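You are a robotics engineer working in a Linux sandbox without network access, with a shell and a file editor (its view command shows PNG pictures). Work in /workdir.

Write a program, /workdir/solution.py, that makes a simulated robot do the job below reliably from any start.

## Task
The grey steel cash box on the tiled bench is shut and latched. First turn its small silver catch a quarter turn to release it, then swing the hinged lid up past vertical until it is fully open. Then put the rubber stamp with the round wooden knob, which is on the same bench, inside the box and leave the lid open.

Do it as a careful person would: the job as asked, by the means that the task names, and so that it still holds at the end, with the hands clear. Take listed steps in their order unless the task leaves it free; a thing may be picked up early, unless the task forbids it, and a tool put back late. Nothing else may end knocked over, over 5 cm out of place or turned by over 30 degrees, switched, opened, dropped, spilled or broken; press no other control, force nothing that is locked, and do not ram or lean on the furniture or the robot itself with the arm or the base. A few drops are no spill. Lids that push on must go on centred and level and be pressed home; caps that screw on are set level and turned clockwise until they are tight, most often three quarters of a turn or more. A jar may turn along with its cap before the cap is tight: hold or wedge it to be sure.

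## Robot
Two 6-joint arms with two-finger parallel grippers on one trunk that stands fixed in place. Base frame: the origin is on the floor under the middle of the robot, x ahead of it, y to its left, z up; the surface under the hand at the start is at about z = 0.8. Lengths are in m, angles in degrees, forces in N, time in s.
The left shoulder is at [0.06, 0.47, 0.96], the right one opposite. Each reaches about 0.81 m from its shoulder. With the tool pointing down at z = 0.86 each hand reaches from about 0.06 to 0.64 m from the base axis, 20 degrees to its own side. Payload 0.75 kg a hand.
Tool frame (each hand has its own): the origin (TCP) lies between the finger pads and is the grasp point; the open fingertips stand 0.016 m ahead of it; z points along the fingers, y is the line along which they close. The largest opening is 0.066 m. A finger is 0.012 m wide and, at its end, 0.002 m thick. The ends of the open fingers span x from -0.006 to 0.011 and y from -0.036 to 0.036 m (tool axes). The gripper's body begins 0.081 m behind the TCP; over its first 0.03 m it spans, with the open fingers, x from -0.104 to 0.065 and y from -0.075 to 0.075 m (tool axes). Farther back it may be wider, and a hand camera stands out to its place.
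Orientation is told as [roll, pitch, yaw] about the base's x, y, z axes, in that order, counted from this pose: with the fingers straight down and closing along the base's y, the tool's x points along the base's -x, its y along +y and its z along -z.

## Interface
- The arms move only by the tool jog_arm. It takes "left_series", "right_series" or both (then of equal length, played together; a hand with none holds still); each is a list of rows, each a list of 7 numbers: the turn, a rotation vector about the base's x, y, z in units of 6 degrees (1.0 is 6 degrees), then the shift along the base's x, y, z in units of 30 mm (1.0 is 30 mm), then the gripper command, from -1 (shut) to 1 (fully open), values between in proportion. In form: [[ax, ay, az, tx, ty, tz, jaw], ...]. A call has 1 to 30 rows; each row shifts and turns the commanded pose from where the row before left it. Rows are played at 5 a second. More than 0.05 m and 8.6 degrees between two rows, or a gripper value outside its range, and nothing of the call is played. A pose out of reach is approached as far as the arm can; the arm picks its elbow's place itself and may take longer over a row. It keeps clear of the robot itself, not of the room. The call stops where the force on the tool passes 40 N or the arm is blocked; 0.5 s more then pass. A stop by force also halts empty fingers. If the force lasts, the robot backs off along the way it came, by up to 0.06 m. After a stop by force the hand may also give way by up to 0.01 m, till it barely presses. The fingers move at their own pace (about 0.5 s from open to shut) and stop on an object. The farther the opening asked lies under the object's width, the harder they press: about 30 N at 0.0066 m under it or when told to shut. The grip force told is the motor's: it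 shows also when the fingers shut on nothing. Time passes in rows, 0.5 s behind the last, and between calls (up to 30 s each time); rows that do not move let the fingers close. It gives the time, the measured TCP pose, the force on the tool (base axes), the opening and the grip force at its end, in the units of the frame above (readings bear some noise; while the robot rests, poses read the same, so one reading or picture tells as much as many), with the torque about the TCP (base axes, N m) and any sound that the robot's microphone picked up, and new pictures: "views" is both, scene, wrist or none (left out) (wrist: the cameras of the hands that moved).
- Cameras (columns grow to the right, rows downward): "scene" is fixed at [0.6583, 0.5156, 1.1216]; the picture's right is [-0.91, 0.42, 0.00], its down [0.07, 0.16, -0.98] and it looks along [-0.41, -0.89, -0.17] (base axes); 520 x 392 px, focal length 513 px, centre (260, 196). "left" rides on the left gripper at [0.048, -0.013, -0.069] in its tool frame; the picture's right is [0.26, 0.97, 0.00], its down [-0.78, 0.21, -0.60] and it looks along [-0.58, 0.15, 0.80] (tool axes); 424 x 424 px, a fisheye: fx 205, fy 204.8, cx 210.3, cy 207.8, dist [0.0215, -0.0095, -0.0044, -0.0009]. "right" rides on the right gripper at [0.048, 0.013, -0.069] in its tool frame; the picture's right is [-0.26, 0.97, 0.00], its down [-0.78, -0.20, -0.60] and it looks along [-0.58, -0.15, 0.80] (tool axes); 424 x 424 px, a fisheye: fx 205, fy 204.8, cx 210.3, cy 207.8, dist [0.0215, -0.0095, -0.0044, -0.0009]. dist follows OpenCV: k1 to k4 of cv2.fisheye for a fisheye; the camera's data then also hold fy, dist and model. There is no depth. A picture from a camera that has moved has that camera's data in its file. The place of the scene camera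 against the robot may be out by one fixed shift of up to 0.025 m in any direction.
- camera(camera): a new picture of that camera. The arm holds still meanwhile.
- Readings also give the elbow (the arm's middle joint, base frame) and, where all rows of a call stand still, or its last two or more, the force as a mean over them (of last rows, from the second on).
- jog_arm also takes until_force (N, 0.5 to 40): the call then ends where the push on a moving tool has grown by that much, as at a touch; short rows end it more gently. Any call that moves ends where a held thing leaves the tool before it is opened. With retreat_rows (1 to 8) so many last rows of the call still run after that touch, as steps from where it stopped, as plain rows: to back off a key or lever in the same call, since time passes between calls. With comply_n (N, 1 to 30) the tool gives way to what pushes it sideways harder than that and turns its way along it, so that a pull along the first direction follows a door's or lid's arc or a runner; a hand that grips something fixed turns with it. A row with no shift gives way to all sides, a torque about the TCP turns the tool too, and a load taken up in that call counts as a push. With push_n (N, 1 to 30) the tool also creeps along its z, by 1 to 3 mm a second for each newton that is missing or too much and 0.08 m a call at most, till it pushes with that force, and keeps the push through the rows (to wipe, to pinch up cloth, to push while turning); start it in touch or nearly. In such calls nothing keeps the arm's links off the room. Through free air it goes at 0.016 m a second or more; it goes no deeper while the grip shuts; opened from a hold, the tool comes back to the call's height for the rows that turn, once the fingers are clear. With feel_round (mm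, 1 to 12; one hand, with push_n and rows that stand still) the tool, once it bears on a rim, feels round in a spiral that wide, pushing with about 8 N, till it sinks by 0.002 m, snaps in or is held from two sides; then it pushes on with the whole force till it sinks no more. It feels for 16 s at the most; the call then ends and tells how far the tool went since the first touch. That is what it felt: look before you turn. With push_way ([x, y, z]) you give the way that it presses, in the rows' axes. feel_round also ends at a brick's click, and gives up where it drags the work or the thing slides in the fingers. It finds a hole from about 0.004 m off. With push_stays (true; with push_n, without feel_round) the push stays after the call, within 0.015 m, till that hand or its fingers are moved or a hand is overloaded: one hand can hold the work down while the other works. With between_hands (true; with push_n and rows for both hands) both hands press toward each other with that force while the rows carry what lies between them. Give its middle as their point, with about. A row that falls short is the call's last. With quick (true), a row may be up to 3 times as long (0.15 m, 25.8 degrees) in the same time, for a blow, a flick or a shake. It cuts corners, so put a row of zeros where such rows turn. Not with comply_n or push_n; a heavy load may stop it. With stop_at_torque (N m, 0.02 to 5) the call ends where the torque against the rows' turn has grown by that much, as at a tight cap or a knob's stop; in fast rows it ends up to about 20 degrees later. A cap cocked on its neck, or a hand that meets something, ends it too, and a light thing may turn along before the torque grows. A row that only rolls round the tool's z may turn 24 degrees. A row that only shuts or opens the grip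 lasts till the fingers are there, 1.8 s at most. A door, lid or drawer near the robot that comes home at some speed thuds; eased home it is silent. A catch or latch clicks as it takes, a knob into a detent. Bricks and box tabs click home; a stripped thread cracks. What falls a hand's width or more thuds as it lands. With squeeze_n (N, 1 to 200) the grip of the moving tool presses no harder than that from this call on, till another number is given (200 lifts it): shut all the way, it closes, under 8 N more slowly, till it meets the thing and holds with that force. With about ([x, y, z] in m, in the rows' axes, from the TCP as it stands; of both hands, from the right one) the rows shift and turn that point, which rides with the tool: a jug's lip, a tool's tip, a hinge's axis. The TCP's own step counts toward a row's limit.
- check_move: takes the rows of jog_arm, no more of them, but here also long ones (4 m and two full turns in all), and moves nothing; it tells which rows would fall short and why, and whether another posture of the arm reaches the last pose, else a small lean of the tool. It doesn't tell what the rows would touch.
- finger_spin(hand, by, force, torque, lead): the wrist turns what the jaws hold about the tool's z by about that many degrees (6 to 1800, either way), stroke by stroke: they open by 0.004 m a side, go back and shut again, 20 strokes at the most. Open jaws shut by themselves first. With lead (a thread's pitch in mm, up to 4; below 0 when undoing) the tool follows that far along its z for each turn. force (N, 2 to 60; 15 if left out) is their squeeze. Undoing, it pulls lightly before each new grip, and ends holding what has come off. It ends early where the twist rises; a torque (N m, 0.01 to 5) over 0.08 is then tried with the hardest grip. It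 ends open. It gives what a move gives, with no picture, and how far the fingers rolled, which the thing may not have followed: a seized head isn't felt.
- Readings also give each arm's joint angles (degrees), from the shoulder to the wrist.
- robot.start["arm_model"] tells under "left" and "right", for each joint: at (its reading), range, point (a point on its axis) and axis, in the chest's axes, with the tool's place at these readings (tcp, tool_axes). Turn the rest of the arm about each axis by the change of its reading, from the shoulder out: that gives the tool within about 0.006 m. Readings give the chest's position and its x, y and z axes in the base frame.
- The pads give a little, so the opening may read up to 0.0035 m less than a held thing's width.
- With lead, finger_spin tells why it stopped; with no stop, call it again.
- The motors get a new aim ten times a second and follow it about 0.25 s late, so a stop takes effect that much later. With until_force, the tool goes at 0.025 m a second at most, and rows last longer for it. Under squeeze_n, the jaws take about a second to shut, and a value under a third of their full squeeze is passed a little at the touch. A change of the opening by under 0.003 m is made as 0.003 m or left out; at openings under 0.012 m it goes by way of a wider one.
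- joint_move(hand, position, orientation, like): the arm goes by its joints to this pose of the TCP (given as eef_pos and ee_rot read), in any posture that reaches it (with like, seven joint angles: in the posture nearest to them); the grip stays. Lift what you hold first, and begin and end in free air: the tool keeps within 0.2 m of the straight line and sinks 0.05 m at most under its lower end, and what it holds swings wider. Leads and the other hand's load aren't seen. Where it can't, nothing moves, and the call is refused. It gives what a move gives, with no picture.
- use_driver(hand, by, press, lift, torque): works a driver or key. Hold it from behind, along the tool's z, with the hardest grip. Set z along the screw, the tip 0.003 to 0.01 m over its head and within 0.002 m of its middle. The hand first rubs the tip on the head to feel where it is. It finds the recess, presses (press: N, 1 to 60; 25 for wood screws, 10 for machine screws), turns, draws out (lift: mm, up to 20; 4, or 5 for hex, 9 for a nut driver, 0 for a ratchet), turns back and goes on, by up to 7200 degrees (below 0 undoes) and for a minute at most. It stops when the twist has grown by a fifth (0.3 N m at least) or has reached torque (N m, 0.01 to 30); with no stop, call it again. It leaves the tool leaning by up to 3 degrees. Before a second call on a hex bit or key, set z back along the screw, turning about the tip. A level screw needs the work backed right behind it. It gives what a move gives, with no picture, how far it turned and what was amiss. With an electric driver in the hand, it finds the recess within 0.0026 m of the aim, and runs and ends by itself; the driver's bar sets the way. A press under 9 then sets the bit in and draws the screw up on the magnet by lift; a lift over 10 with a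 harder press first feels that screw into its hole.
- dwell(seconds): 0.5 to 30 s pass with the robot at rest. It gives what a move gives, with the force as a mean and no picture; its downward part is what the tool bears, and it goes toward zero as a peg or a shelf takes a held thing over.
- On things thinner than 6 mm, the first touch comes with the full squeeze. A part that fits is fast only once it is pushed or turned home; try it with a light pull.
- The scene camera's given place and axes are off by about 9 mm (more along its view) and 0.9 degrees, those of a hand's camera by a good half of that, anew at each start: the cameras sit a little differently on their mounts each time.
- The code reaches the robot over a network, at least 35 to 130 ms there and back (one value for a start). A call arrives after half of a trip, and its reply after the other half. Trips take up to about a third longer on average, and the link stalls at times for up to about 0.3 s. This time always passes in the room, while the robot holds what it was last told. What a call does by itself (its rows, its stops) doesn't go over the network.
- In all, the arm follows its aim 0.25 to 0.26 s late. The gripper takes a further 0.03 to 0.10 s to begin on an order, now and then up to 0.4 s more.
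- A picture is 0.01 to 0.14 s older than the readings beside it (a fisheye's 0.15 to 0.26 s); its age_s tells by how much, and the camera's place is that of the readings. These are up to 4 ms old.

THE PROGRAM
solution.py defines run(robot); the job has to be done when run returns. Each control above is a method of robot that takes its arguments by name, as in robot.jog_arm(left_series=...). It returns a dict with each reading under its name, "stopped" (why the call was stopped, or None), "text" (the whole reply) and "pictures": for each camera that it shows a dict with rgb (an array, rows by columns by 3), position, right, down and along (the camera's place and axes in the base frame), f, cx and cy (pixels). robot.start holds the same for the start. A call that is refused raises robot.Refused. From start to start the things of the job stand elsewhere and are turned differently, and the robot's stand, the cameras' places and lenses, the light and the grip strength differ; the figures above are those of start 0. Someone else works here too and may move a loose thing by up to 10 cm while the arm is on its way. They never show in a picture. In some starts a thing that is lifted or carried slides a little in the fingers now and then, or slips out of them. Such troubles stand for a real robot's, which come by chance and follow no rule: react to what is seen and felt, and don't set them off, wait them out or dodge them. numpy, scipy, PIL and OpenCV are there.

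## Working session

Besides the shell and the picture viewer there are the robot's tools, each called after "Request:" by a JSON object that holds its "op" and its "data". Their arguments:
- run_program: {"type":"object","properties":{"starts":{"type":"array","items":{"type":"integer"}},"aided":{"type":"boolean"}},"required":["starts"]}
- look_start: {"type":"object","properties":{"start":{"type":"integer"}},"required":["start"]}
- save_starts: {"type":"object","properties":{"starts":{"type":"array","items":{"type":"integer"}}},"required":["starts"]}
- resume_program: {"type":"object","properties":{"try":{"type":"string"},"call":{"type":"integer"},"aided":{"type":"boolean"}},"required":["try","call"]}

Start 0 reads:
time_s: 0.0
left_eef_pos: [0.2782, 0.0814, 1.0525]
left_ee_rot: [0.6, 0.4, -0.1]
left_contact_force: [0.6, 0.7, -0.4]
left_ft_torque: [-0.01, -0.02, -0.01]
left_finger_gap: 0.0659
left_grip_force: 0.1
left_joint angles: [60.7, 18.1, 0.0, 67.1, 0.1, 95.6, 60.5]
left_elbow: [0.133, 0.34, 1.227]
right_eef_pos: [0.3022, -0.1852, 1.0829]
right_ee_rot: [-0.4, 0.3, 0.0]
right_contact_force: [0.7, 0.7, 0.9]
right_ft_torque: [0.03, 0.04, 0.0]
right_finger_gap: 0.0659
right_grip_force: 0.0
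right_joint angles: [49.6, 3.3, 0.0, 81.6, 0.0, 95.6, 49.5]
right_elbow: [0.1099, -0.411, 1.2559]
chest position: [0.0, 0.0001, 0.9601]
chest axes: [[1.0, 0.0, 0.0], [0.0, 1.0, 0.0], [0.0, 0.0, 1.0]]
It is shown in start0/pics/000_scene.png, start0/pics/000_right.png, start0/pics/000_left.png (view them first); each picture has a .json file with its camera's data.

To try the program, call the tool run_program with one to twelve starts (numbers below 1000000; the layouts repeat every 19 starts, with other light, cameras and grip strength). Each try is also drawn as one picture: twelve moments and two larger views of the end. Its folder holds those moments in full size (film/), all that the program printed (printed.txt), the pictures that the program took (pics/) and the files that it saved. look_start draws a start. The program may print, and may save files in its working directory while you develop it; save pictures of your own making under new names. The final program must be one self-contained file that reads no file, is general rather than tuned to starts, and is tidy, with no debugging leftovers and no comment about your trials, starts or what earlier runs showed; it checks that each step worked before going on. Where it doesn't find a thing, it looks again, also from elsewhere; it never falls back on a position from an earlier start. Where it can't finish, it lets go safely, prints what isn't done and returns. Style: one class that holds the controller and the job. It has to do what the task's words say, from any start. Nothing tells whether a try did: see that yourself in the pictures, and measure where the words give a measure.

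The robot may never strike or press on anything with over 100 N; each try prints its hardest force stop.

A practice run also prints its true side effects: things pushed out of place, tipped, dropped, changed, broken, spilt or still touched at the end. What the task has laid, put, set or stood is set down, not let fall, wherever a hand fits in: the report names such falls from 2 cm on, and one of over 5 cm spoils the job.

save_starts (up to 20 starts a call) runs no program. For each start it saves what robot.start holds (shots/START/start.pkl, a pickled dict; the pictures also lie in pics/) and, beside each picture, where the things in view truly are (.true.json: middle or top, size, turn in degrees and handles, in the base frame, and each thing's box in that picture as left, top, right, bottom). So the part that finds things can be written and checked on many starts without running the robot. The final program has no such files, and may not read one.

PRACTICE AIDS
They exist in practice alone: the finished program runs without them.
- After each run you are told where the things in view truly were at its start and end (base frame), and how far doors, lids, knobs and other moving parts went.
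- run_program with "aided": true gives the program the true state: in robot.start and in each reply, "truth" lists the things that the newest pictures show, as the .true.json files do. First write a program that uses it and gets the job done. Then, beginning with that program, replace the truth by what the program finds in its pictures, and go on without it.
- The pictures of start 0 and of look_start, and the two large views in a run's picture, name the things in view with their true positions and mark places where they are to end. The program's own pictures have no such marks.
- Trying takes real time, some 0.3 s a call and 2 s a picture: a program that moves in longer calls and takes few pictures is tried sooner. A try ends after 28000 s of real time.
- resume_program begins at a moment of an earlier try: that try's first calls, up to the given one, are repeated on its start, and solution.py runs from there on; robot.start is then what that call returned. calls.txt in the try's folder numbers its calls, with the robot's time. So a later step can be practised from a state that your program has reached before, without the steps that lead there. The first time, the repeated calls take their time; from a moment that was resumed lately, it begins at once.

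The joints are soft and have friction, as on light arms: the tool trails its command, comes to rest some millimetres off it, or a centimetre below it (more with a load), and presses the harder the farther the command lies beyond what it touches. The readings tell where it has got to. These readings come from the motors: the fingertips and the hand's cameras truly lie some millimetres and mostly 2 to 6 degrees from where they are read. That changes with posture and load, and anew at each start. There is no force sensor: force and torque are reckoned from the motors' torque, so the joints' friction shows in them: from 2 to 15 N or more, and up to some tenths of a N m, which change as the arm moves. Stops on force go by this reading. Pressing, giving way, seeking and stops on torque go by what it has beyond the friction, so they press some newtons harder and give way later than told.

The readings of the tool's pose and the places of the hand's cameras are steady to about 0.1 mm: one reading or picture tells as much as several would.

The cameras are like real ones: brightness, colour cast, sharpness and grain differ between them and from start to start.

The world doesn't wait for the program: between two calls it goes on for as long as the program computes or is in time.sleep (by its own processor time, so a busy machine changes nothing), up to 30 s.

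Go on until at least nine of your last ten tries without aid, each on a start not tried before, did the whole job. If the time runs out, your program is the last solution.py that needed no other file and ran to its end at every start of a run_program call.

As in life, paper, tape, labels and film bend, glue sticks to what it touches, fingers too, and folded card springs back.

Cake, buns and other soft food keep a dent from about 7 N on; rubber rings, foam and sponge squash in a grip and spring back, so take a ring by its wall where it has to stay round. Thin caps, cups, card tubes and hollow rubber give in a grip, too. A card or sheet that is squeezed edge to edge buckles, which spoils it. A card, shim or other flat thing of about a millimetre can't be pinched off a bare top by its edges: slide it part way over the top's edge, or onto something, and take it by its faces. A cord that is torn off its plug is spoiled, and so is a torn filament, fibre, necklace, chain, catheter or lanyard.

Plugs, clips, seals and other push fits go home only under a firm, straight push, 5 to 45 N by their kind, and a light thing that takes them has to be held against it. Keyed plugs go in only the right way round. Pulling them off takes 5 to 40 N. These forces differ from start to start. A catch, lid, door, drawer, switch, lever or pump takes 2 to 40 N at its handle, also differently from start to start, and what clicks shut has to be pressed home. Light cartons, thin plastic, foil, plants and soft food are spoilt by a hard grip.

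```bash
cd /workdir; ls -laR . | head -50; cat start0/pics/*.json; nproc; free -g; python3 -c "import cv2, scipy, numpy, sys; print(cv2.__version__, scipy.__version__, numpy.__version__, sys.version)"
```

```text
.:
total 16
drwxr-xr-x  4 agent agent 4096 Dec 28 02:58 .
drwxr-xr-x 22 root  root  4096 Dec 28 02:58 ..
drwxr-xr-x  2 agent agent 4096 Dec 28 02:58 pics
drwxr-xr-x  3 agent agent 4096 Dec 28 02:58 start0

./pics:
total 8
drwxr-xr-x 2 agent agent 4096 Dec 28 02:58 .
drwxr-xr-x 4 agent agent 4096 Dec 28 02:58 ..

./start0:
total 12
drwxr-xr-x 3 agent agent 4096 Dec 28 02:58 .
drwxr-xr-x 4 agent agent 4096 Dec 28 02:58 ..
drwxr-xr-x 2 agent agent 4096 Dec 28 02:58 pics

./start0/pics:
total 784
drwxr-xr-x 2 agent agent   4096 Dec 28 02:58 .
drwxr-xr-x 3 agent agent   4096 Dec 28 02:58 ..
-rw-r--r-- 1 agent agent    276 Jan  1  1970 000_left.json
-rw-r--r-- 1 agent agent 276713 Jan  1  1970 000_left.png
-rw-r--r-- 1 agent agent    279 Jan  1  1970 000_right.json
-rw-r--r-- 1 agent agent 226410 Jan  1  1970 000_right.png
-rw-r--r-- 1 agent agent    198 Jan  1  1970 000_scene.json
-rw-r--r-- 1 agent agent 272684 Jan  1  1970 000_scene.png
{"position": [0.2315, 0.0697, 1.1219], "right": [-0.2541, 0.9671, 0.0138], "down": [0.7804, 0.1965, 0.5935], "along": [0.5714, 0.1616, -0.8046], "f": 205.0, "cx": 210.3, "cy": 207.8, "fy": 204.8, "dist": [0.0215, -0.0095, -0.0044, -0.0009], "model": "fisheye", "age_s": 0.209}{"position": [0.2544, -0.1709, 1.1541], "right": [0.2555, 0.9668, -0.0069], "down": [0.7789, -0.2016, 0.5939], "along": [0.5728, -0.1572, -0.8045], "f": 205.0, "cx": 210.3, "cy": 207.8, "fy": 204.8, "dist": [0.0215, -0.0095, -0.0044, -0.0009], "model": "fisheye", "age_s": 0.199}{"position": [0.6583, 0.5156, 1.1216], "right": [-0.9087, 0.4175, 0.0], "down": [0.0728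, 0.1584, -0.9847], "along": [-0.4111, -0.8948, -0.1743], "f": 512.8, "cx": 260.0, "cy": 196.0, "age_s": 0.046}2
               total        used        free      shared  buff/cache   available
Mem:               3           0           3           0           0           3
Swap:              0           0           0
4.12.0 1.16.1 2.3.5 3.13.15 (main, Aug  5 2026, 12:25:43) [GCC 15.3.0]
```

View /workdir/start0/pics/000_scene.png

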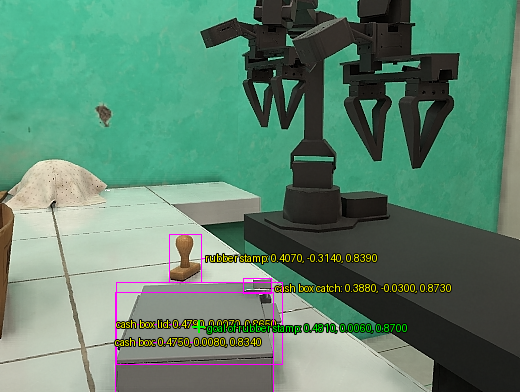

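View /workdir/start0/pics/000_right.png

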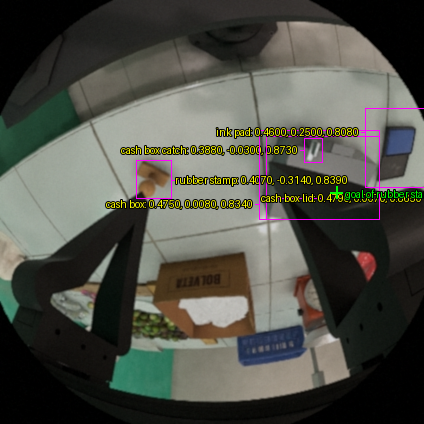

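View /workdir/start0/pics/000_left.png

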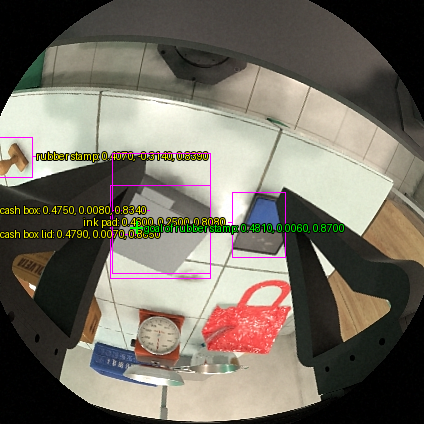

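Request:
{"op": "save_starts", "data": {"starts": [0,1,2,3,4,5,6,7,8,9,10,11,12,13,14,15,16,17,18]}}

```text
shots/0: start.pkl, pics/000_scene.true.json, pics/000_right.true.json, pics/000_left.true.json
shots/1: start.pkl, pics/000_scene.true.json, pics/000_right.true.json, pics/000_left.true.json
shots/2: start.pkl, pics/000_scene.true.json, pics/000_right.true.json, pics/000_left.true.json
shots/3: start.pkl, pics/000_scene.true.json, pics/000_right.true.json, pics/000_left.true.json
shots/4: start.pkl, pics/000_scene.true.json, pics/000_right.true.json, pics/000_left.true.json
shots/5: start.pkl, pics/000_scene.true.json, pics/000_right.true.json, pics/000_left.true.json
shots/6: start.pkl, pics/000_scene.true.json, pics/000_right.true.json, pics/000_left.true.json
shots/7: start.pkl, pics/000_scene.true.json, pics/000_right.true.json, pics/000_left.true.json
shots/8: start.pkl, pics/000_scene.true.json, pics/000_right.true.json, pics/000_left.true.json
shots/9: start.pkl, pics/000_scene.true.json, pics/000_right.true.json, pics/000_left.true.json
shots/10: start.pkl, pics/000_scene.true.json, pics/000_right.true.json, pics/000_left.true.json
shots/11: start.pkl, pics/000_scene.true.json, pics/000_right.true.json, pics/000_left.true.json
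shots/12: start.pkl, pics/000_scene.true.json, pics/000_right.true.json, pics/000_left.true.json
shots/13: start.pkl, pics/000_scene.true.json, pics/000_right.true.json, pics/000_left.true.json
shots/14: start.pkl, pics/000_scene.true.json, pics/000_right.true.json, pics/000_left.true.json
shots/15: start.pkl, pics/000_scene.true.json, pics/000_right.true.json, pics/000_left.true.json
shots/16: start.pkl, pics/000_scene.true.json, pics/000_right.true.json, pics/000_left.true.json
shots/17: start.pkl, pics/000_scene.true.json, pics/000_right.true.json, pics/000_left.true.json
shots/18: start.pkl, pics/000_scene.true.json, pics/000_right.true.json, pics/000_left.true.json
```

Request:
{"op": "look_start", "data": {"start": 1}}

```text
time_s: 0.0
left_eef_pos: [0.2789, 0.0801, 1.0528]
left_ee_rot: [0.6, 0.3, -0.1]
left_contact_force: [-0.3, 0.6, -0.4]
left_ft_torque: [0.02, -0.01, 0.0]
left_finger_gap: 0.066
left_grip_force: 0.0
left_joint angles: [60.7, 18.3, 0.0, 66.7, 0.0, 95.8, 60.6]
left_elbow: [0.134, 0.3389, 1.2261]
right_eef_pos: [0.2728, -0.2262, 1.137]
right_ee_rot: [-0.4, 0.3, 0.0]
right_contact_force: [0.7, 0.2, 0.4]
right_ft_torque: [-0.01, 0.01, 0.02]
right_finger_gap: 0.066
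right_grip_force: 0.1
right_joint angles: [48.9, -4.8, 0.0, 80.7, 0.0, 104.5, 48.8]
right_elbow: [0.083, -0.444, 1.264]
chest position: [-0.0001, -0.0, 0.96]
chest axes: [[1.0, 0.0, 0.0], [0.0, 1.0, 0.0], [0.0, 0.0, 1.0]]
pictures: runs/002_start1/pics/000_scene.png, runs/002_start1/pics/000_right.png, runs/002_start1/pics/000_left.png
```

```bash
cd /workdir; ls shots/0 shots/0/pics; cat shots/0/pics/*.true.json; python3 -c "
import pickle
d=pickle.load(open('shots/0/start.pkl','rb'))
for k,v in d.items():
    if k=='pictures':
        for c,p in v.items(): print(c,{a:(b if a!='rgb' else b.shape) for a,b in p.items()})
    else: print(k,repr(v))
"
```

```text
shots/0:
pics
start.pkl

shots/0/pics:
000_left.json
000_left.png
000_left.true.json
000_right.json
000_right.png
000_right.true.json
000_scene.json
000_scene.png
000_scene.true.json
{"time_s": 0.0, "things": [{"name": "cash box catch", "centre": [0.388, -0.03, 0.873], "moves": "turns", "axis": [0.0, 0.0, 1.0], "pivot": [0.381, -0.028, 0.869], "now": -0.0, "shut_open": [0.0, 90.0]}, {"name": "cash box lid", "centre": [0.479, 0.007, 0.865], "moves": "turns", "axis": [0.32, 0.95, 0.0], "pivot": [0.553, -0.018, 0.863], "now": -0.0, "shut_open": [0.0, 100.0], "box": [110, 185, 210, 278]}, {"name": "rubber stamp", "centre": [0.407, -0.314, 0.839], "size": [0.062, 0.032, 0.078], "yaw": 43.0, "tilt": 0, "foot_top_z": [0.8, 0.878], "handles": [[0.407, -0.314, 0.861]], "box": [-5, 137, 32, 177]}, {"name": "cash box", "centre": [0.475, 0.008, 0.834], "size": [0.169, 0.2, 0.067], "yaw": 161.0, "tilt": 0, "foot_top_z": [0.8, 0.867], "box": [112, 153, 210, 273]}, {"name": "ink pad", "centre": [0.46, 0.25, 0.808], "size": [0.11, 0.144, 0.016], "yaw": -90.0, "tilt": 0, "foot_top_z": [0.8, 0.816], "box": [232, 192, 285, 257]}]}{"time_s":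 0.0, "things": [{"name": "cash box catch", "centre": [0.388, -0.03, 0.873], "moves": "turns", "axis": [0.0, 0.0, 1.0], "pivot": [0.381, -0.028, 0.869], "now": -0.0, "shut_open": [0.0, 90.0], "box": [304, 138, 322, 162]}, {"name": "cash box lid", "centre": [0.479, 0.007, 0.865], "moves": "turns", "axis": [0.32, 0.95, 0.0], "pivot": [0.553, -0.018, 0.863], "now": -0.0, "shut_open": [0.0, 100.0], "box": [266, 136, 379, 219]}, {"name": "rubber stamp", "centre": [0.407, -0.314, 0.839], "size": [0.062, 0.032, 0.078], "yaw": 43.0, "tilt": 0, "foot_top_z": [0.8, 0.878], "handles": [[0.407, -0.314, 0.861]], "box": [136, 160, 171, 198]}, {"name": "cash box", "centre": [0.475, 0.008, 0.834], "size": [0.169, 0.2, 0.067], "yaw": 161.0, "tilt": 0, "foot_top_z": [0.8, 0.867], "box": [259, 130, 379, 219]}, {"name": "ink pad", "centre": [0.46, 0.25, 0.808], "size": [0.11, 0.144, 0.016], "yaw": -90.0, "tilt": 0, "foot_top_z": [0.8, 0.816], "box": [365, 108, 424, 187]}]}{"time_s": 0.0, "things": [{"name": "cash box catch", "centre": [0.388, -0.03, 0.873], "moves": "turns", "axis": [0.0, 0.0, 1.0], "pivot": [0.381, -0.028, 0.869], "now": -0.0, "shut_open": [0.0, 90.0], "box": [243, 278, 271, 293]}, {"name": "cash box lid", "centre": [0.479, 0.007, 0.865], "moves": "turns", "axis": [0.32, 0.95, 0.0], "pivot": [0.553, -0.018, 0.863], "now": -0.0, "shut_open": [0.0, 100.0], "box": [116, 282, 282, 364]}, {"name": "rubber stamp", "centre": [0.407, -0.314, 0.839], "size": [0.062, 0.032, 0.078], "yaw": 43.0, "tilt": 0, "foot_top_z": [0.8, 0.878], "handles": [[0.407, -0.314, 0.861]], "box": [169, 234, 201, 282]}, {"name": "cash box", "centre": [0.475, 0.008, 0.834], "size": [0.169, 0.2, 0.067], "yaw": 161.0, "tilt": 0, "foot_top_z": [0.8, 0.867], "box": [115, 292, 273, 392]}, {"name": "ink pad", "centre":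 [0.46, 0.25, 0.808], "size": [0.11, 0.144, 0.016], "yaw": -90.0, "tilt": 0, "foot_top_z": [0.8, 0.816]}]}stopped None
text 'time_s: 0.0\nleft_eef_pos: [0.2782, 0.0814, 1.0525]\nleft_ee_rot: [0.6, 0.4, -0.1]\nleft_contact_force: [0.6, 0.7, -0.4]\nleft_ft_torque: [-0.01, -0.02, -0.01]\nleft_finger_gap: 0.0659\nleft_grip_force: 0.1\nleft_joint angles: [60.7, 18.1, 0.0, 67.1, 0.1, 95.6, 60.5]\nleft_elbow: [0.133, 0.34, 1.227]\nright_eef_pos: [0.3022, -0.1852, 1.0829]\nright_ee_rot: [-0.4, 0.3, 0.0]\nright_contact_force: [0.7, 0.7, 0.9]\nright_ft_torque: [0.03, 0.04, 0.0]\nright_finger_gap: 0.0659\nright_grip_force: 0.0\nright_joint angles: [49.6, 3.3, 0.0, 81.6, 0.0, 95.6, 49.5]\nright_elbow: [0.1099, -0.411, 1.2559]\nchest position: [0.0, 0.0001, 0.9601]\nchest axes: [[1.0, 0.0, 0.0], [0.0, 1.0, 0.0], [0.0, 0.0, 1.0]]'
time_s 0.0
left_eef_pos [0.2782, 0.0814, 1.0525]
left_ee_rot [0.6, 0.4, -0.1]
left_contact_force [0.6, 0.7, -0.4]
left_ft_torque [-0.01, -0.02, -0.01]
left_finger_gap 0.0659
left_grip_force 0.1
left_joint angles [60.7, 18.1, 0.0, 67.1, 0.1, 95.6, 60.5]
left_elbow [0.133, 0.34, 1.227]
right_eef_pos [0.3022, -0.1852, 1.0829]
right_ee_rot [-0.4, 0.3, 0.0]
right_contact_force [0.7, 0.7, 0.9]
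right_ft_torque [0.03, 0.04, 0.0]
right_finger_gap 0.0659
right_grip_force 0.0
right_joint angles [49.6, 3.3, 0.0, 81.6, 0.0, 95.6, 49.5]
right_elbow [0.1099, -0.411, 1.2559]
chest position [0.0, 0.0001, 0.9601]
chest axes [[1.0, 0.0, 0.0], [0.0, 1.0, 0.0], [0.0, 0.0, 1.0]]
scene {'position': array([0.6583, 0.5156, 1.1216]), 'right': array([-0.9087,  0.4175,  0.    ]), 'down': array([ 0.0728,  0.1584, -0.9847]), 'along': array([-0.4111, -0.8948, -0.1743]), 'f': 512.8, 'cx': 260.0, 'cy': 196.0, 'age_s': 0.046, 'rgb': (392, 520, 3)}
right {'position': array([ 0.2544, -0.1709,  1.1541]), 'right': array([ 0.2555,  0.9668, -0.0069]), 'down': array([ 0.7789, -0.2016,  0.5939]), 'along': array([ 0.5728, -0.1572, -0.8045]), 'f': 205.0, 'cx': 210.3, 'cy': 207.8, 'fy': 204.8, 'dist': array([ 0.0215, -0.0095, -0.0044, -0.0009]), 'model': 'fisheye', 'age_s': 0.199, 'rgb': (424, 424, 3)}
left {'position': array([0.2315, 0.0697, 1.1219]), 'right': array([-0.2541,  0.9671,  0.0138]), 'down': array([0.7804, 0.1965, 0.5935]), 'along': array([ 0.5714,  0.1616, -0.8046]), 'f': 205.0, 'cx': 210.3, 'cy': 207.8, 'fy': 204.8, 'dist': array([ 0.0215, -0.0095, -0.0044, -0.0009]), 'model': 'fisheye', 'age_s': 0.209, 'rgb': (424, 424, 3)}
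arm_model {'left': {'at': [60.65, 18.06, 0.0, 67.09, 0.09, 95.64, 60.52], 'range': [[-175.0, 175.0], [-104.0, 70.0], [0.0, 0.0], [2.0, 178.0], [-175.0, 175.0], [-105.0, 126.0], [-175.0, 175.0]], 'point': [[0.06, 0.47, -0.0481], [0.06, 0.47, 0.0], [0.06, 0.47, 0.0], [0.1333, 0.3396, 0.2667], [0.231, 0.1658, 0.2836], [0.2798, 0.079, 0.2921], [0.279, 0.0802, 0.1874]], 'axis': [[0.0, 0.0, -1.0], [0.8717, 0.4901, 0.0], [0.0, 0.0, 0.0], [0.8717, 0.4901, 0.0], [-0.4883, 0.8686, -0.0845], [0.8717, 0.49, -0.0016], [0.0082, -0.0113, 0.9999]], 'slides': [False, False, False, False, False, False, False], 'tcp': [0.2783, 0.0813, 0.0924], 'tool_axes': [[-1.0, 0.0016, 0.0074], [0.0017, 0.9999, 0.0113], [-0.0074, 0.0113, -0.9999]]}, 'right': {'at': [49.64, 3.31, 0.0, 81.59, 0.0, 95.62, 49.54], 'range': [[-175.0, 175.0], [-104.0, 70.0], [0.0, 0.0], [2.0, 178.0], [-175.0, 175.0], [-105.0, 126.0], [-175.0, 175.0]], 'point': [[0.06, -0.47, -0.0481], [0.06, -0.47, 0.0], [0.06, -0.47, 0.0], [0.1097, -0.4115, 0.2961], [0.2387, -0.2597, 0.3138], [0.3032, -0.1838, 0.3227], [0.3026, -0.1845, 0.2179]], 'axis': [[0.0, 0.0, 1.0], [-0.762, 0.6476, 0.0], [0.0, 0.0, 0.0], [-0.762, 0.6476, 0.0], [0.645, 0.759, 0.0888], [-0.762, 0.6476, -0.0001], [-0.0058, -0.007, -1.0]], 'slides': [False, False, False, False, False, False, False], 'tcp': [0.3022, -0.1852, 0.123], 'tool_axes': [[-1.0, -0.0008, 0.0051], [-0.0009, 1.0, -0.007], [-0.005, -0.007, -1.0]]}}
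```

```bash
cd /workdir; python3 -c "
import json,glob,pickle
for s in range(19):
    T={}
    for f in glob.glob(f'shots/{s}/pics/*.true.json'):
        for t in json.load(open(f))['things']:
            T[t['name']]=t
    d=pickle.load(open(f'shots/{s}/start.pkl','rb'))
    print('==',s, d['left_eef_pos'], d['right_eef_pos'], d['pictures']['scene']['position'], d['pictures']['scene']['along'],d['pictures']['scene']['f'])
    for n,t in sorted(T.items()):
        print('   ',{k:v for k,v in t.items() if k not in('box','moves')})
"
python3 -c "
from PIL import Image
for cam in ['scene','left','right']:
    ims=[Image.open(f'shots/{s}/pics/000_{cam}.png') for s in range(19)]
    w,h=ims[0].size
    for part,(a,b) in enumerate([(0,12),(12,19)]):
        M=Image.new('RGB',(w*4,h*3))
        for i,im in enumerate(ims[a:b]): M.paste(im,((i%4)*w,(i//4)*h))
        M.save(f'pics/m_{cam}_{part}.png')
"
```

```text
== 0 [0.2782, 0.0814, 1.0525] [0.3022, -0.1852, 1.0829] [0.6583 0.5156 1.1216] [-0.4111 -0.8948 -0.1743] 512.8
    {'name': 'cash box', 'centre': [0.475, 0.008, 0.834], 'size': [0.169, 0.2, 0.067], 'yaw': 161.0, 'tilt': 0, 'foot_top_z': [0.8, 0.867]}
    {'name': 'cash box catch', 'centre': [0.388, -0.03, 0.873], 'axis': [0.0, 0.0, 1.0], 'pivot': [0.381, -0.028, 0.869], 'now': -0.0, 'shut_open': [0.0, 90.0]}
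    {'name': 'cash box lid', 'centre': [0.479, 0.007, 0.865], 'axis': [0.32, 0.95, 0.0], 'pivot': [0.553, -0.018, 0.863], 'now': -0.0, 'shut_open': [0.0, 100.0]}
    {'name': 'ink pad', 'centre': [0.46, 0.25, 0.808], 'size': [0.11, 0.144, 0.016], 'yaw': -90.0, 'tilt': 0, 'foot_top_z': [0.8, 0.816]}
    {'name': 'rubber stamp', 'centre': [0.407, -0.314, 0.839], 'size': [0.062, 0.032, 0.078], 'yaw': 43.0, 'tilt': 0, 'foot_top_z': [0.8, 0.878], 'handles': [[0.407, -0.314, 0.861]]}
== 1 [0.2789, 0.0801, 1.0528] [0.2728, -0.2262, 1.137] [ 0.6986 -1.0213  1.2465] [-0.3808  0.8932 -0.2391] 538.5
    {'name': 'cash box', 'centre': [0.374, -0.053, 0.834], 'size': [0.169, 0.2, 0.067], 'yaw': 90.0, 'tilt': 0, 'foot_top_z': [0.8, 0.867]}
    {'name': 'cash box catch', 'centre': [0.311, 0.018, 0.873], 'axis': [0.0, 0.0, 1.0], 'pivot': [0.311, 0.026, 0.869], 'now': -0.0, 'shut_open': [0.0, 90.0]}
    {'name': 'cash box lid', 'centre': [0.374, -0.056, 0.865], 'axis': [1.0, -0.01, 0.0], 'pivot': [0.373, -0.135, 0.863], 'now': -0.0, 'shut_open': [0.0, 100.0]}
    {'name': 'ink pad', 'centre': [0.41, 0.3, 0.808], 'size': [0.11, 0.144, 0.016], 'yaw': -90.0, 'tilt': 0, 'foot_top_z': [0.8, 0.816]}
    {'name': 'rubber stamp', 'centre': [0.298, -0.258, 0.839], 'size': [0.062, 0.032, 0.078], 'yaw': 90.0, 'tilt': 0, 'foot_top_z': [0.8, 0.878], 'handles': [[0.298, -0.258, 0.861]]}
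== 2 [0.3304, 0.129, 1.0533] [0.3144, -0.1636, 1.1078] [ 0.9466 -0.3359  1.2726] [-0.787   0.4425 -0.4299] 503.8
    {'name': 'cash box', 'centre': [0.465, 0.027, 0.834], 'size': [0.169, 0.2, 0.067], 'yaw': -142.0, 'tilt': 0, 'foot_top_z': [0.8, 0.867]}
    {'name': 'cash box catch', 'centre': [0.45, -0.066, 0.873], 'axis': [0.0, 0.0, 1.0], 'pivot': [0.444, -0.071, 0.869], 'now': -0.0, 'shut_open': [0.0, 90.0]}
    {'name': 'cash box lid', 'centre': [0.468, 0.029, 0.865], 'axis': [-0.62, 0.79, 0.0], 'pivot': [0.53, 0.078, 0.863], 'now': -0.0, 'shut_open': [0.0, 100.0]}
    {'name': 'ink pad', 'centre': [0.46, 0.3, 0.808], 'size': [0.11, 0.144, 0.016], 'yaw': -90.0, 'tilt': 0, 'foot_top_z': [0.8, 0.816]}
    {'name': 'rubber stamp', 'centre': [0.419, -0.227, 0.839], 'size': [0.062, 0.032, 0.078], 'yaw': -154.0, 'tilt': 0, 'foot_top_z': [0.8, 0.878], 'handles': [[0.419, -0.227, 0.861]]}
== 3 [0.3156, 0.1608, 1.0538] [0.2757, -0.0893, 1.053] [1.0572 0.1191 1.2046] [-0.9378 -0.1449 -0.3154] 527.4
    {'name': 'cash box', 'centre': [0.523, 0.068, 0.834], 'size': [0.169, 0.2, 0.067], 'yaw': -177.0, 'tilt': 0, 'foot_top_z': [0.8, 0.867]}
    {'name': 'cash box catch', 'centre': [0.456, 0.0, 0.873], 'axis': [0.0, 0.0, 1.0], 'pivot': [0.448, 0.0, 0.869], 'now': -0.0, 'shut_open': [0.0, 90.0]}
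    {'name': 'cash box lid', 'centre': [0.526, 0.068, 0.865], 'axis': [-0.05, 1.0, 0.0], 'pivot': [0.605, 0.072, 0.863], 'now': -0.0, 'shut_open': [0.0, 100.0]}
    {'name': 'ink pad', 'centre': [0.41, 0.3, 0.808], 'size': [0.11, 0.144, 0.016], 'yaw': -90.0, 'tilt': 0, 'foot_top_z': [0.8, 0.816]}
    {'name': 'rubber stamp', 'centre': [0.385, -0.108, 0.839], 'size': [0.062, 0.032, 0.078], 'yaw': -39.0, 'tilt': 0, 'foot_top_z': [0.8, 0.878], 'handles': [[0.385, -0.108, 0.861]]}
== 4 [0.3636, 0.2065, 1.0539] [0.2606, -0.1274, 1.1055] [ 0.9924 -0.3333  1.114 ] [-0.8965  0.4154 -0.1541] 538.5
    {'name': 'cash box', 'centre': [0.434, 0.077, 0.834], 'size': [0.169, 0.2, 0.067], 'yaw': -102.0, 'tilt': 0, 'foot_top_z': [0.8, 0.867]}
    {'name': 'cash box catch', 'centre': [0.481, -0.005, 0.873], 'axis': [0.0, 0.0, 1.0], 'pivot': [0.479, -0.013, 0.869], 'now': -0.0, 'shut_open': [0.0, 90.0]}
    {'name': 'cash box lid', 'centre': [0.434, 0.08, 0.865], 'axis': [-0.98, 0.22, 0.0], 'pivot': [0.451, 0.157, 0.863], 'now': -0.0, 'shut_open': [0.0, 100.0]}
    {'name': 'ink pad', 'centre': [0.46, 0.35, 0.808], 'size': [0.11, 0.144, 0.016], 'yaw': -90.0, 'tilt': 0, 'foot_top_z': [0.8, 0.816]}
    {'name': 'rubber stamp', 'centre': [0.405, -0.255, 0.839], 'size': [0.062, 0.032, 0.078], 'yaw': -166.0, 'tilt': 0, 'foot_top_z': [0.8, 0.878], 'handles': [[0.405, -0.255, 0.861]]}
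== 5 [0.3468, 0.2346, 1.0544] [0.2839, -0.0589, 1.0529] [0.9992 0.3051 1.2181] [-0.8464 -0.4288 -0.3157] 538.5
    {'name': 'cash box', 'centre': [0.47, 0.112, 0.834], 'size': [0.169, 0.2, 0.067], 'yaw': -94.0, 'tilt': 0, 'foot_top_z': [0.8, 0.867]}
    {'name': 'cash box catch', 'centre': [0.528, 0.037, 0.873], 'axis': [0.0, 0.0, 1.0], 'pivot': [0.528, 0.03, 0.869], 'now': -0.0, 'shut_open': [0.0, 90.0]}
    {'name': 'cash box lid', 'centre': [0.47, 0.115, 0.865], 'axis': [-1.0, 0.07, 0.0], 'pivot': [0.476, 0.194, 0.863], 'now': -0.0, 'shut_open': [0.0, 100.0]}
    {'name': 'ink pad', 'centre': [0.41, 0.3, 0.808], 'size': [0.11, 0.144, 0.016], 'yaw': -90.0, 'tilt': 0, 'foot_top_z': [0.8, 0.816]}
    {'name': 'rubber stamp', 'centre': [0.414, -0.281, 0.839], 'size': [0.062, 0.032, 0.078], 'yaw': -58.0, 'tilt': 0, 'foot_top_z': [0.8, 0.878], 'handles': [[0.414, -0.281, 0.861]]}
== 6 [0.2942, 0.1976, 1.0978] [0.2754, -0.092, 1.053] [ 0.5492 -0.6366  1.1564] [-0.2025  0.9471 -0.2491] 518.3
    {'name': 'cash box', 'centre': [0.514, 0.112, 0.834], 'size': [0.169, 0.2, 0.067], 'yaw': 172.0, 'tilt': 0, 'foot_top_z': [0.8, 0.867]}
    {'name': 'cash box catch', 'centre': [0.436, 0.057, 0.873], 'axis': [0.0, 0.0, 1.0], 'pivot': [0.428, 0.058, 0.869], 'now': -0.0, 'shut_open': [0.0, 90.0]}
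    {'name': 'cash box lid', 'centre': [0.517, 0.111, 0.865], 'axis': [0.13, 0.99, 0.0], 'pivot': [0.595, 0.101, 0.863], 'now': -0.0, 'shut_open': [0.0, 100.0]}
    {'name': 'ink pad', 'centre': [0.41, 0.35, 0.808], 'size': [0.11, 0.144, 0.016], 'yaw': -90.0, 'tilt': 0, 'foot_top_z': [0.8, 0.816]}
    {'name': 'rubber stamp', 'centre': [0.463, -0.145, 0.839], 'size': [0.062, 0.032, 0.078], 'yaw': -103.0, 'tilt': 0, 'foot_top_z': [0.8, 0.878], 'handles': [[0.463, -0.145, 0.861]]}
== 7 [0.2892, 0.0215, 1.0519] [0.3028, -0.2891, 1.1419] [ 0.7661 -0.5974  1.2979] [-0.6087  0.6421 -0.466 ] 480.4
    {'name': 'cash box', 'centre': [0.368, -0.081, 0.834], 'size': [0.169, 0.2, 0.067], 'yaw': -112.0, 'tilt': 0, 'foot_top_z': [0.8, 0.867]}
    {'name': 'cash box catch', 'centre': [0.401, -0.17, 0.873], 'axis': [0.0, 0.0, 1.0], 'pivot': [0.398, -0.177, 0.869], 'now': -0.0, 'shut_open': [0.0, 90.0]}
    {'name': 'cash box lid', 'centre': [0.369, -0.077, 0.865], 'axis': [-0.93, 0.38, 0.0], 'pivot': [0.399, -0.005, 0.863], 'now': -0.0, 'shut_open': [0.0, 100.0]}
    {'name': 'ink pad', 'centre': [0.41, 0.25, 0.808], 'size': [0.11, 0.144, 0.016], 'yaw': -90.0, 'tilt': 0, 'foot_top_z': [0.8, 0.816]}
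    {'name': 'rubber stamp', 'centre': [0.426, -0.316, 0.839], 'size': [0.062, 0.032, 0.078], 'yaw': 135.0, 'tilt': 0, 'foot_top_z': [0.8, 0.878], 'handles': [[0.426, -0.316, 0.861]]}
== 8 [0.2825, 0.0634, 1.0531] [0.3617, -0.2103, 1.0541] [ 1.0162 -0.1663  1.257 ] [-0.9399  0.014  -0.3412] 538.5
    {'name': 'cash box', 'centre': [0.339, 0.015, 0.834], 'size': [0.169, 0.2, 0.067], 'yaw': -104.0, 'tilt': 0, 'foot_top_z': [0.8, 0.867]}
    {'name': 'cash box catch', 'centre': [0.384, -0.069, 0.873], 'axis': [0.0, 0.0, 1.0], 'pivot': [0.382, -0.076, 0.869], 'now': -0.0, 'shut_open': [0.0, 90.0]}
    {'name': 'cash box lid', 'centre': [0.34, 0.018, 0.865], 'axis': [-0.97, 0.25, 0.0], 'pivot': [0.36, 0.095, 0.863], 'now': -0.0, 'shut_open': [0.0, 100.0]}
    {'name': 'ink pad', 'centre': [0.41, 0.25, 0.808], 'size': [0.11, 0.144, 0.016], 'yaw': -90.0, 'tilt': 0, 'foot_top_z': [0.8, 0.816]}
    {'name': 'rubber stamp', 'centre': [0.445, -0.375, 0.839], 'size': [0.062, 0.032, 0.078], 'yaw': 70.0, 'tilt': 0, 'foot_top_z': [0.8, 0.878], 'handles': [[0.445, -0.375, 0.861]]}
== 9 [0.3253, 0.1402, 1.0525] [0.3353, -0.112, 1.0526] [ 1.0975 -0.0694  1.1351] [-0.9809  0.0233 -0.1934] 527.4
    {'name': 'cash box', 'centre': [0.523, 0.06, 0.834], 'size': [0.169, 0.2, 0.067], 'yaw': 177.0, 'tilt': 0, 'foot_top_z': [0.8, 0.867]}
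    {'name': 'cash box catch', 'centre': [0.45, -0.001, 0.873], 'axis': [0.0, 0.0, 1.0], 'pivot': [0.442, 0.0, 0.869], 'now': -0.0, 'shut_open': [0.0, 90.0]}
    {'name': 'cash box lid', 'centre': [0.526, 0.06, 0.865], 'axis': [0.04, 1.0, 0.0], 'pivot': [0.605, 0.057, 0.863], 'now': -0.0, 'shut_open': [0.0, 100.0]}
    {'name': 'ink pad', 'centre': [0.46, 0.25, 0.808], 'size': [0.11, 0.144, 0.016], 'yaw': -90.0, 'tilt': 0, 'foot_top_z': [0.8, 0.816]}
    {'name': 'rubber stamp', 'centre': [0.384, -0.242, 0.839], 'size': [0.062, 0.032, 0.078], 'yaw': -81.0, 'tilt': 0, 'foot_top_z': [0.8, 0.878], 'handles': [[0.384, -0.242, 0.861]]}
== 10 [0.3297, 0.1293, 1.0529] [0.3295, -0.1299, 1.0538] [0.5293 0.613  1.1478] [-0.2917 -0.9337 -0.2076] 538.5
    {'name': 'cash box', 'centre': [0.458, 0.04, 0.834], 'size': [0.169, 0.2, 0.067], 'yaw': 100.0, 'tilt': 0, 'foot_top_z': [0.8, 0.867]}
    {'name': 'cash box catch', 'centre': [0.383, 0.099, 0.873], 'axis': [0.0, 0.0, 1.0], 'pivot': [0.382, 0.106, 0.869], 'now': -0.0, 'shut_open': [0.0, 90.0]}
    {'name': 'cash box lid', 'centre': [0.459, 0.037, 0.865], 'axis': [0.99, 0.17, 0.0], 'pivot': [0.472, -0.041, 0.863], 'now': -0.0, 'shut_open': [0.0, 100.0]}
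    {'name': 'ink pad', 'centre': [0.41, 0.35, 0.808], 'size': [0.11, 0.144, 0.016], 'yaw': -90.0, 'tilt': 0, 'foot_top_z': [0.8, 0.816]}
    {'name': 'rubber stamp', 'centre': [0.344, -0.166, 0.839], 'size': [0.062, 0.032, 0.078], 'yaw': 144.0, 'tilt': 0, 'foot_top_z': [0.8, 0.878], 'handles': [[0.344, -0.166, 0.861]]}
== 11 [0.3313, 0.1258, 1.0525] [0.2636, -0.1207, 1.0806] [0.8556 0.4337 1.2743] [-0.6039 -0.692  -0.3954] 538.5
    {'name': 'cash box', 'centre': [0.496, 0.042, 0.834], 'size': [0.169, 0.2, 0.067], 'yaw': -141.0, 'tilt': 0, 'foot_top_z': [0.8, 0.867]}
    {'name': 'cash box catch', 'centre': [0.483, -0.052, 0.873], 'axis': [0.0, 0.0, 1.0], 'pivot': [0.477, -0.057, 0.869], 'now': -0.0, 'shut_open': [0.0, 90.0]}
    {'name': 'cash box lid', 'centre': [0.499, 0.044, 0.865], 'axis': [-0.63, 0.77, 0.0], 'pivot': [0.56, 0.094, 0.863], 'now': -0.0, 'shut_open': [0.0, 100.0]}
    {'name': 'ink pad', 'centre': [0.46, 0.25, 0.808], 'size': [0.11, 0.144, 0.016], 'yaw': -90.0, 'tilt': 0, 'foot_top_z': [0.8, 0.816]}
    {'name': 'rubber stamp', 'centre': [0.475, -0.382, 0.839], 'size': [0.062, 0.032, 0.078], 'yaw': -152.0, 'tilt': 0, 'foot_top_z': [0.8, 0.878], 'handles': [[0.475, -0.382, 0.861]]}
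== 12 [0.2826, 0.0659, 1.0527] [0.3764, -0.2419, 1.0539] [0.2348 0.5709 1.142 ] [ 0.0607 -0.9764 -0.2073] 536.7
    {'name': 'cash box', 'centre': [0.394, -0.024, 0.834], 'size': [0.169, 0.2, 0.067], 'yaw': 173.0, 'tilt': 0, 'foot_top_z': [0.8, 0.867]}
    {'name': 'cash box catch', 'centre': [0.317, -0.08, 0.873], 'axis': [0.0, 0.0, 1.0], 'pivot': [0.309, -0.079, 0.869], 'now': -0.0, 'shut_open': [0.0, 90.0]}
    {'name': 'cash box lid', 'centre': [0.397, -0.025, 0.865], 'axis': [0.12, 0.99, 0.0], 'pivot': [0.475, -0.034, 0.863], 'now': -0.0, 'shut_open': [0.0, 100.0]}
    {'name': 'ink pad', 'centre': [0.46, 0.3, 0.808], 'size': [0.11, 0.144, 0.016], 'yaw': -90.0, 'tilt': 0, 'foot_top_z': [0.8, 0.816]}
    {'name': 'rubber stamp', 'centre': [0.408, -0.318, 0.839], 'size': [0.062, 0.032, 0.078], 'yaw': 140.0, 'tilt': 0, 'foot_top_z': [0.8, 0.878], 'handles': [[0.408, -0.318, 0.861]]}
== 13 [0.2813, 0.0712, 1.0786] [0.3067, -0.1778, 1.1251] [0.4958 0.6407 1.213 ] [-0.1909 -0.9376 -0.2905] 538.5
    {'name': 'cash box', 'centre': [0.414, 0.013, 0.834], 'size': [0.169, 0.2, 0.067], 'yaw': -110.0, 'tilt': 0, 'foot_top_z': [0.8, 0.867]}
    {'name': 'cash box catch', 'centre': [0.449, -0.075, 0.873], 'axis': [0.0, 0.0, 1.0], 'pivot': [0.447, -0.082, 0.869], 'now': -0.0, 'shut_open': [0.0, 90.0]}
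    {'name': 'cash box lid', 'centre': [0.415, 0.017, 0.865], 'axis': [-0.94, 0.35, 0.0], 'pivot': [0.442, 0.09, 0.863], 'now': -0.0, 'shut_open': [0.0, 100.0]}
    {'name': 'ink pad', 'centre': [0.46, 0.3, 0.808], 'size': [0.11, 0.144, 0.016], 'yaw': -90.0, 'tilt': 0, 'foot_top_z': [0.8, 0.816]}
    {'name': 'rubber stamp', 'centre': [0.589, -0.242, 0.839], 'size': [0.062, 0.032, 0.078], 'yaw': -1.0, 'tilt': 0, 'foot_top_z': [0.8, 0.878], 'handles': [[0.589, -0.242, 0.861]]}
== 14 [0.3598, 0.2146, 1.0537] [0.2765, -0.0875, 1.0536] [ 0.2656 -0.6032  1.2297] [ 0.1192  0.9262 -0.3577] 499.9
    {'name': 'cash box', 'centre': [0.456, 0.072, 0.834], 'size': [0.169, 0.2, 0.067], 'yaw': 94.0, 'tilt': 0, 'foot_top_z': [0.8, 0.867]}
    {'name': 'cash box catch', 'centre': [0.387, 0.138, 0.873], 'axis': [0.0, 0.0, 1.0], 'pivot': [0.387, 0.145, 0.869], 'now': -0.0, 'shut_open': [0.0, 90.0]}
    {'name': 'cash box lid', 'centre': [0.456, 0.069, 0.865], 'axis': [1.0, 0.07, 0.0], 'pivot': [0.461, -0.01, 0.863], 'now': -0.0, 'shut_open': [0.0, 100.0]}
    {'name': 'ink pad', 'centre': [0.41, 0.3, 0.808], 'size': [0.11, 0.144, 0.016], 'yaw': -90.0, 'tilt': 0, 'foot_top_z': [0.8, 0.816]}
    {'name': 'rubber stamp', 'centre': [0.364, -0.126, 0.839], 'size': [0.062, 0.032, 0.078], 'yaw': 25.0, 'tilt': 0, 'foot_top_z': [0.8, 0.878], 'handles': [[0.364, -0.126, 0.861]]}
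== 15 [0.284, 0.0615, 1.0521] [0.3316, -0.2991, 1.1481] [-0.2664 -0.5297  1.2063] [ 0.7196  0.6402 -0.2688] 538.5
    {'name': 'cash box', 'centre': [0.357, -0.069, 0.834], 'size': [0.169, 0.2, 0.067], 'yaw': 114.0, 'tilt': 0, 'foot_top_z': [0.8, 0.867]}
    {'name': 'cash box catch', 'centre': [0.27, -0.032, 0.873], 'axis': [0.0, 0.0, 1.0], 'pivot': [0.267, -0.025, 0.869], 'now': -0.0, 'shut_open': [0.0, 90.0]}
    {'name': 'cash box lid', 'centre': [0.359, -0.073, 0.865], 'axis': [0.91, 0.41, 0.0], 'pivot': [0.391, -0.144, 0.863], 'now': -0.0, 'shut_open': [0.0, 100.0]}
    {'name': 'ink pad', 'centre': [0.41, 0.25, 0.808], 'size': [0.11, 0.144, 0.016], 'yaw': -90.0, 'tilt': 0, 'foot_top_z': [0.8, 0.816]}
    {'name': 'rubber stamp', 'centre': [0.33, -0.235, 0.839], 'size': [0.062, 0.032, 0.078], 'yaw': 5.0, 'tilt': 0, 'foot_top_z': [0.8, 0.878], 'handles': [[0.33, -0.235, 0.861]]}
== 16 [0.2951, 0.1959, 1.134] [0.2797, -0.0789, 1.0531] [ 0.6036 -0.6034  1.1421] [-0.3714  0.9    -0.228 ] 519.9
    {'name': 'cash box', 'centre': [0.417, 0.096, 0.834], 'size': [0.169, 0.2, 0.067], 'yaw': -140.0, 'tilt': 0, 'foot_top_z': [0.8, 0.867]}
    {'name': 'cash box catch', 'centre': [0.405, 0.002, 0.873], 'axis': [0.0, 0.0, 1.0], 'pivot': [0.4, -0.003, 0.869], 'now': -0.0, 'shut_open': [0.0, 90.0]}
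    {'name': 'cash box lid', 'centre': [0.42, 0.098, 0.865], 'axis': [-0.65, 0.76, 0.0], 'pivot': [0.48, 0.149, 0.863], 'now': -0.0, 'shut_open': [0.0, 100.0]}
    {'name': 'ink pad', 'centre': [0.46, 0.3, 0.808], 'size': [0.11, 0.144, 0.016], 'yaw': -90.0, 'tilt': 0, 'foot_top_z': [0.8, 0.816]}
    {'name': 'rubber stamp', 'centre': [0.48, -0.122, 0.839], 'size': [0.062, 0.032, 0.078], 'yaw': 50.0, 'tilt': 0, 'foot_top_z': [0.8, 0.878], 'handles': [[0.48, -0.122, 0.861]]}
== 17 [0.3124, 0.1676, 1.0752] [0.3301, -0.1276, 1.0534] [1.1018 0.0396 1.179 ] [-0.9521 -0.1229 -0.2801] 508.8
    {'name': 'cash box', 'centre': [0.539, 0.068, 0.834], 'size': [0.169, 0.2, 0.067], 'yaw': 155.0, 'tilt': 0, 'foot_top_z': [0.8, 0.867]}
    {'name': 'cash box catch', 'centre': [0.449, 0.039, 0.873], 'axis': [0.0, 0.0, 1.0], 'pivot': [0.442, 0.043, 0.869], 'now': -0.0, 'shut_open': [0.0, 90.0]}
    {'name': 'cash box lid', 'centre': [0.543, 0.066, 0.865], 'axis': [0.43, 0.9, 0.0], 'pivot': [0.614, 0.033, 0.863], 'now': -0.0, 'shut_open': [0.0, 100.0]}
    {'name': 'ink pad', 'centre': [0.46, 0.35, 0.808], 'size': [0.11, 0.144, 0.016], 'yaw': -90.0, 'tilt': 0, 'foot_top_z': [0.8, 0.816]}
    {'name': 'rubber stamp', 'centre': [0.494, -0.233, 0.839], 'size': [0.062, 0.032, 0.078], 'yaw': -26.0, 'tilt': 0, 'foot_top_z': [0.8, 0.878], 'handles': [[0.494, -0.233, 0.861]]}
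== 18 [0.3174, 0.1572, 1.0532] [0.27, -0.1067, 1.081] [0.9289 0.3846 1.2447] [-0.7682 -0.5293 -0.3602] 538.5
    {'name': 'cash box', 'centre': [0.501, 0.088, 0.834], 'size': [0.169, 0.2, 0.067], 'yaw': -170.0, 'tilt': 0, 'foot_top_z': [0.8, 0.867]}
    {'name': 'cash box catch', 'centre': [0.443, 0.013, 0.873], 'axis': [0.0, 0.0, 1.0], 'pivot': [0.435, 0.012, 0.869], 'now': -0.0, 'shut_open': [0.0, 90.0]}
    {'name': 'cash box lid', 'centre': [0.504, 0.089, 0.865], 'axis': [-0.17, 0.99, 0.0], 'pivot': [0.582, 0.102, 0.863], 'now': -0.0, 'shut_open': [0.0, 100.0]}
    {'name': 'ink pad', 'centre': [0.41, 0.3, 0.808], 'size': [0.11, 0.144, 0.016], 'yaw': -90.0, 'tilt': 0, 'foot_top_z': [0.8, 0.816]}
    {'name': 'rubber stamp', 'centre': [0.312, -0.251, 0.839], 'size': [0.062, 0.032, 0.078], 'yaw': -13.0, 'tilt': 0, 'foot_top_z': [0.8, 0.878], 'handles': [[0.312, -0.251, 0.861]]}
```

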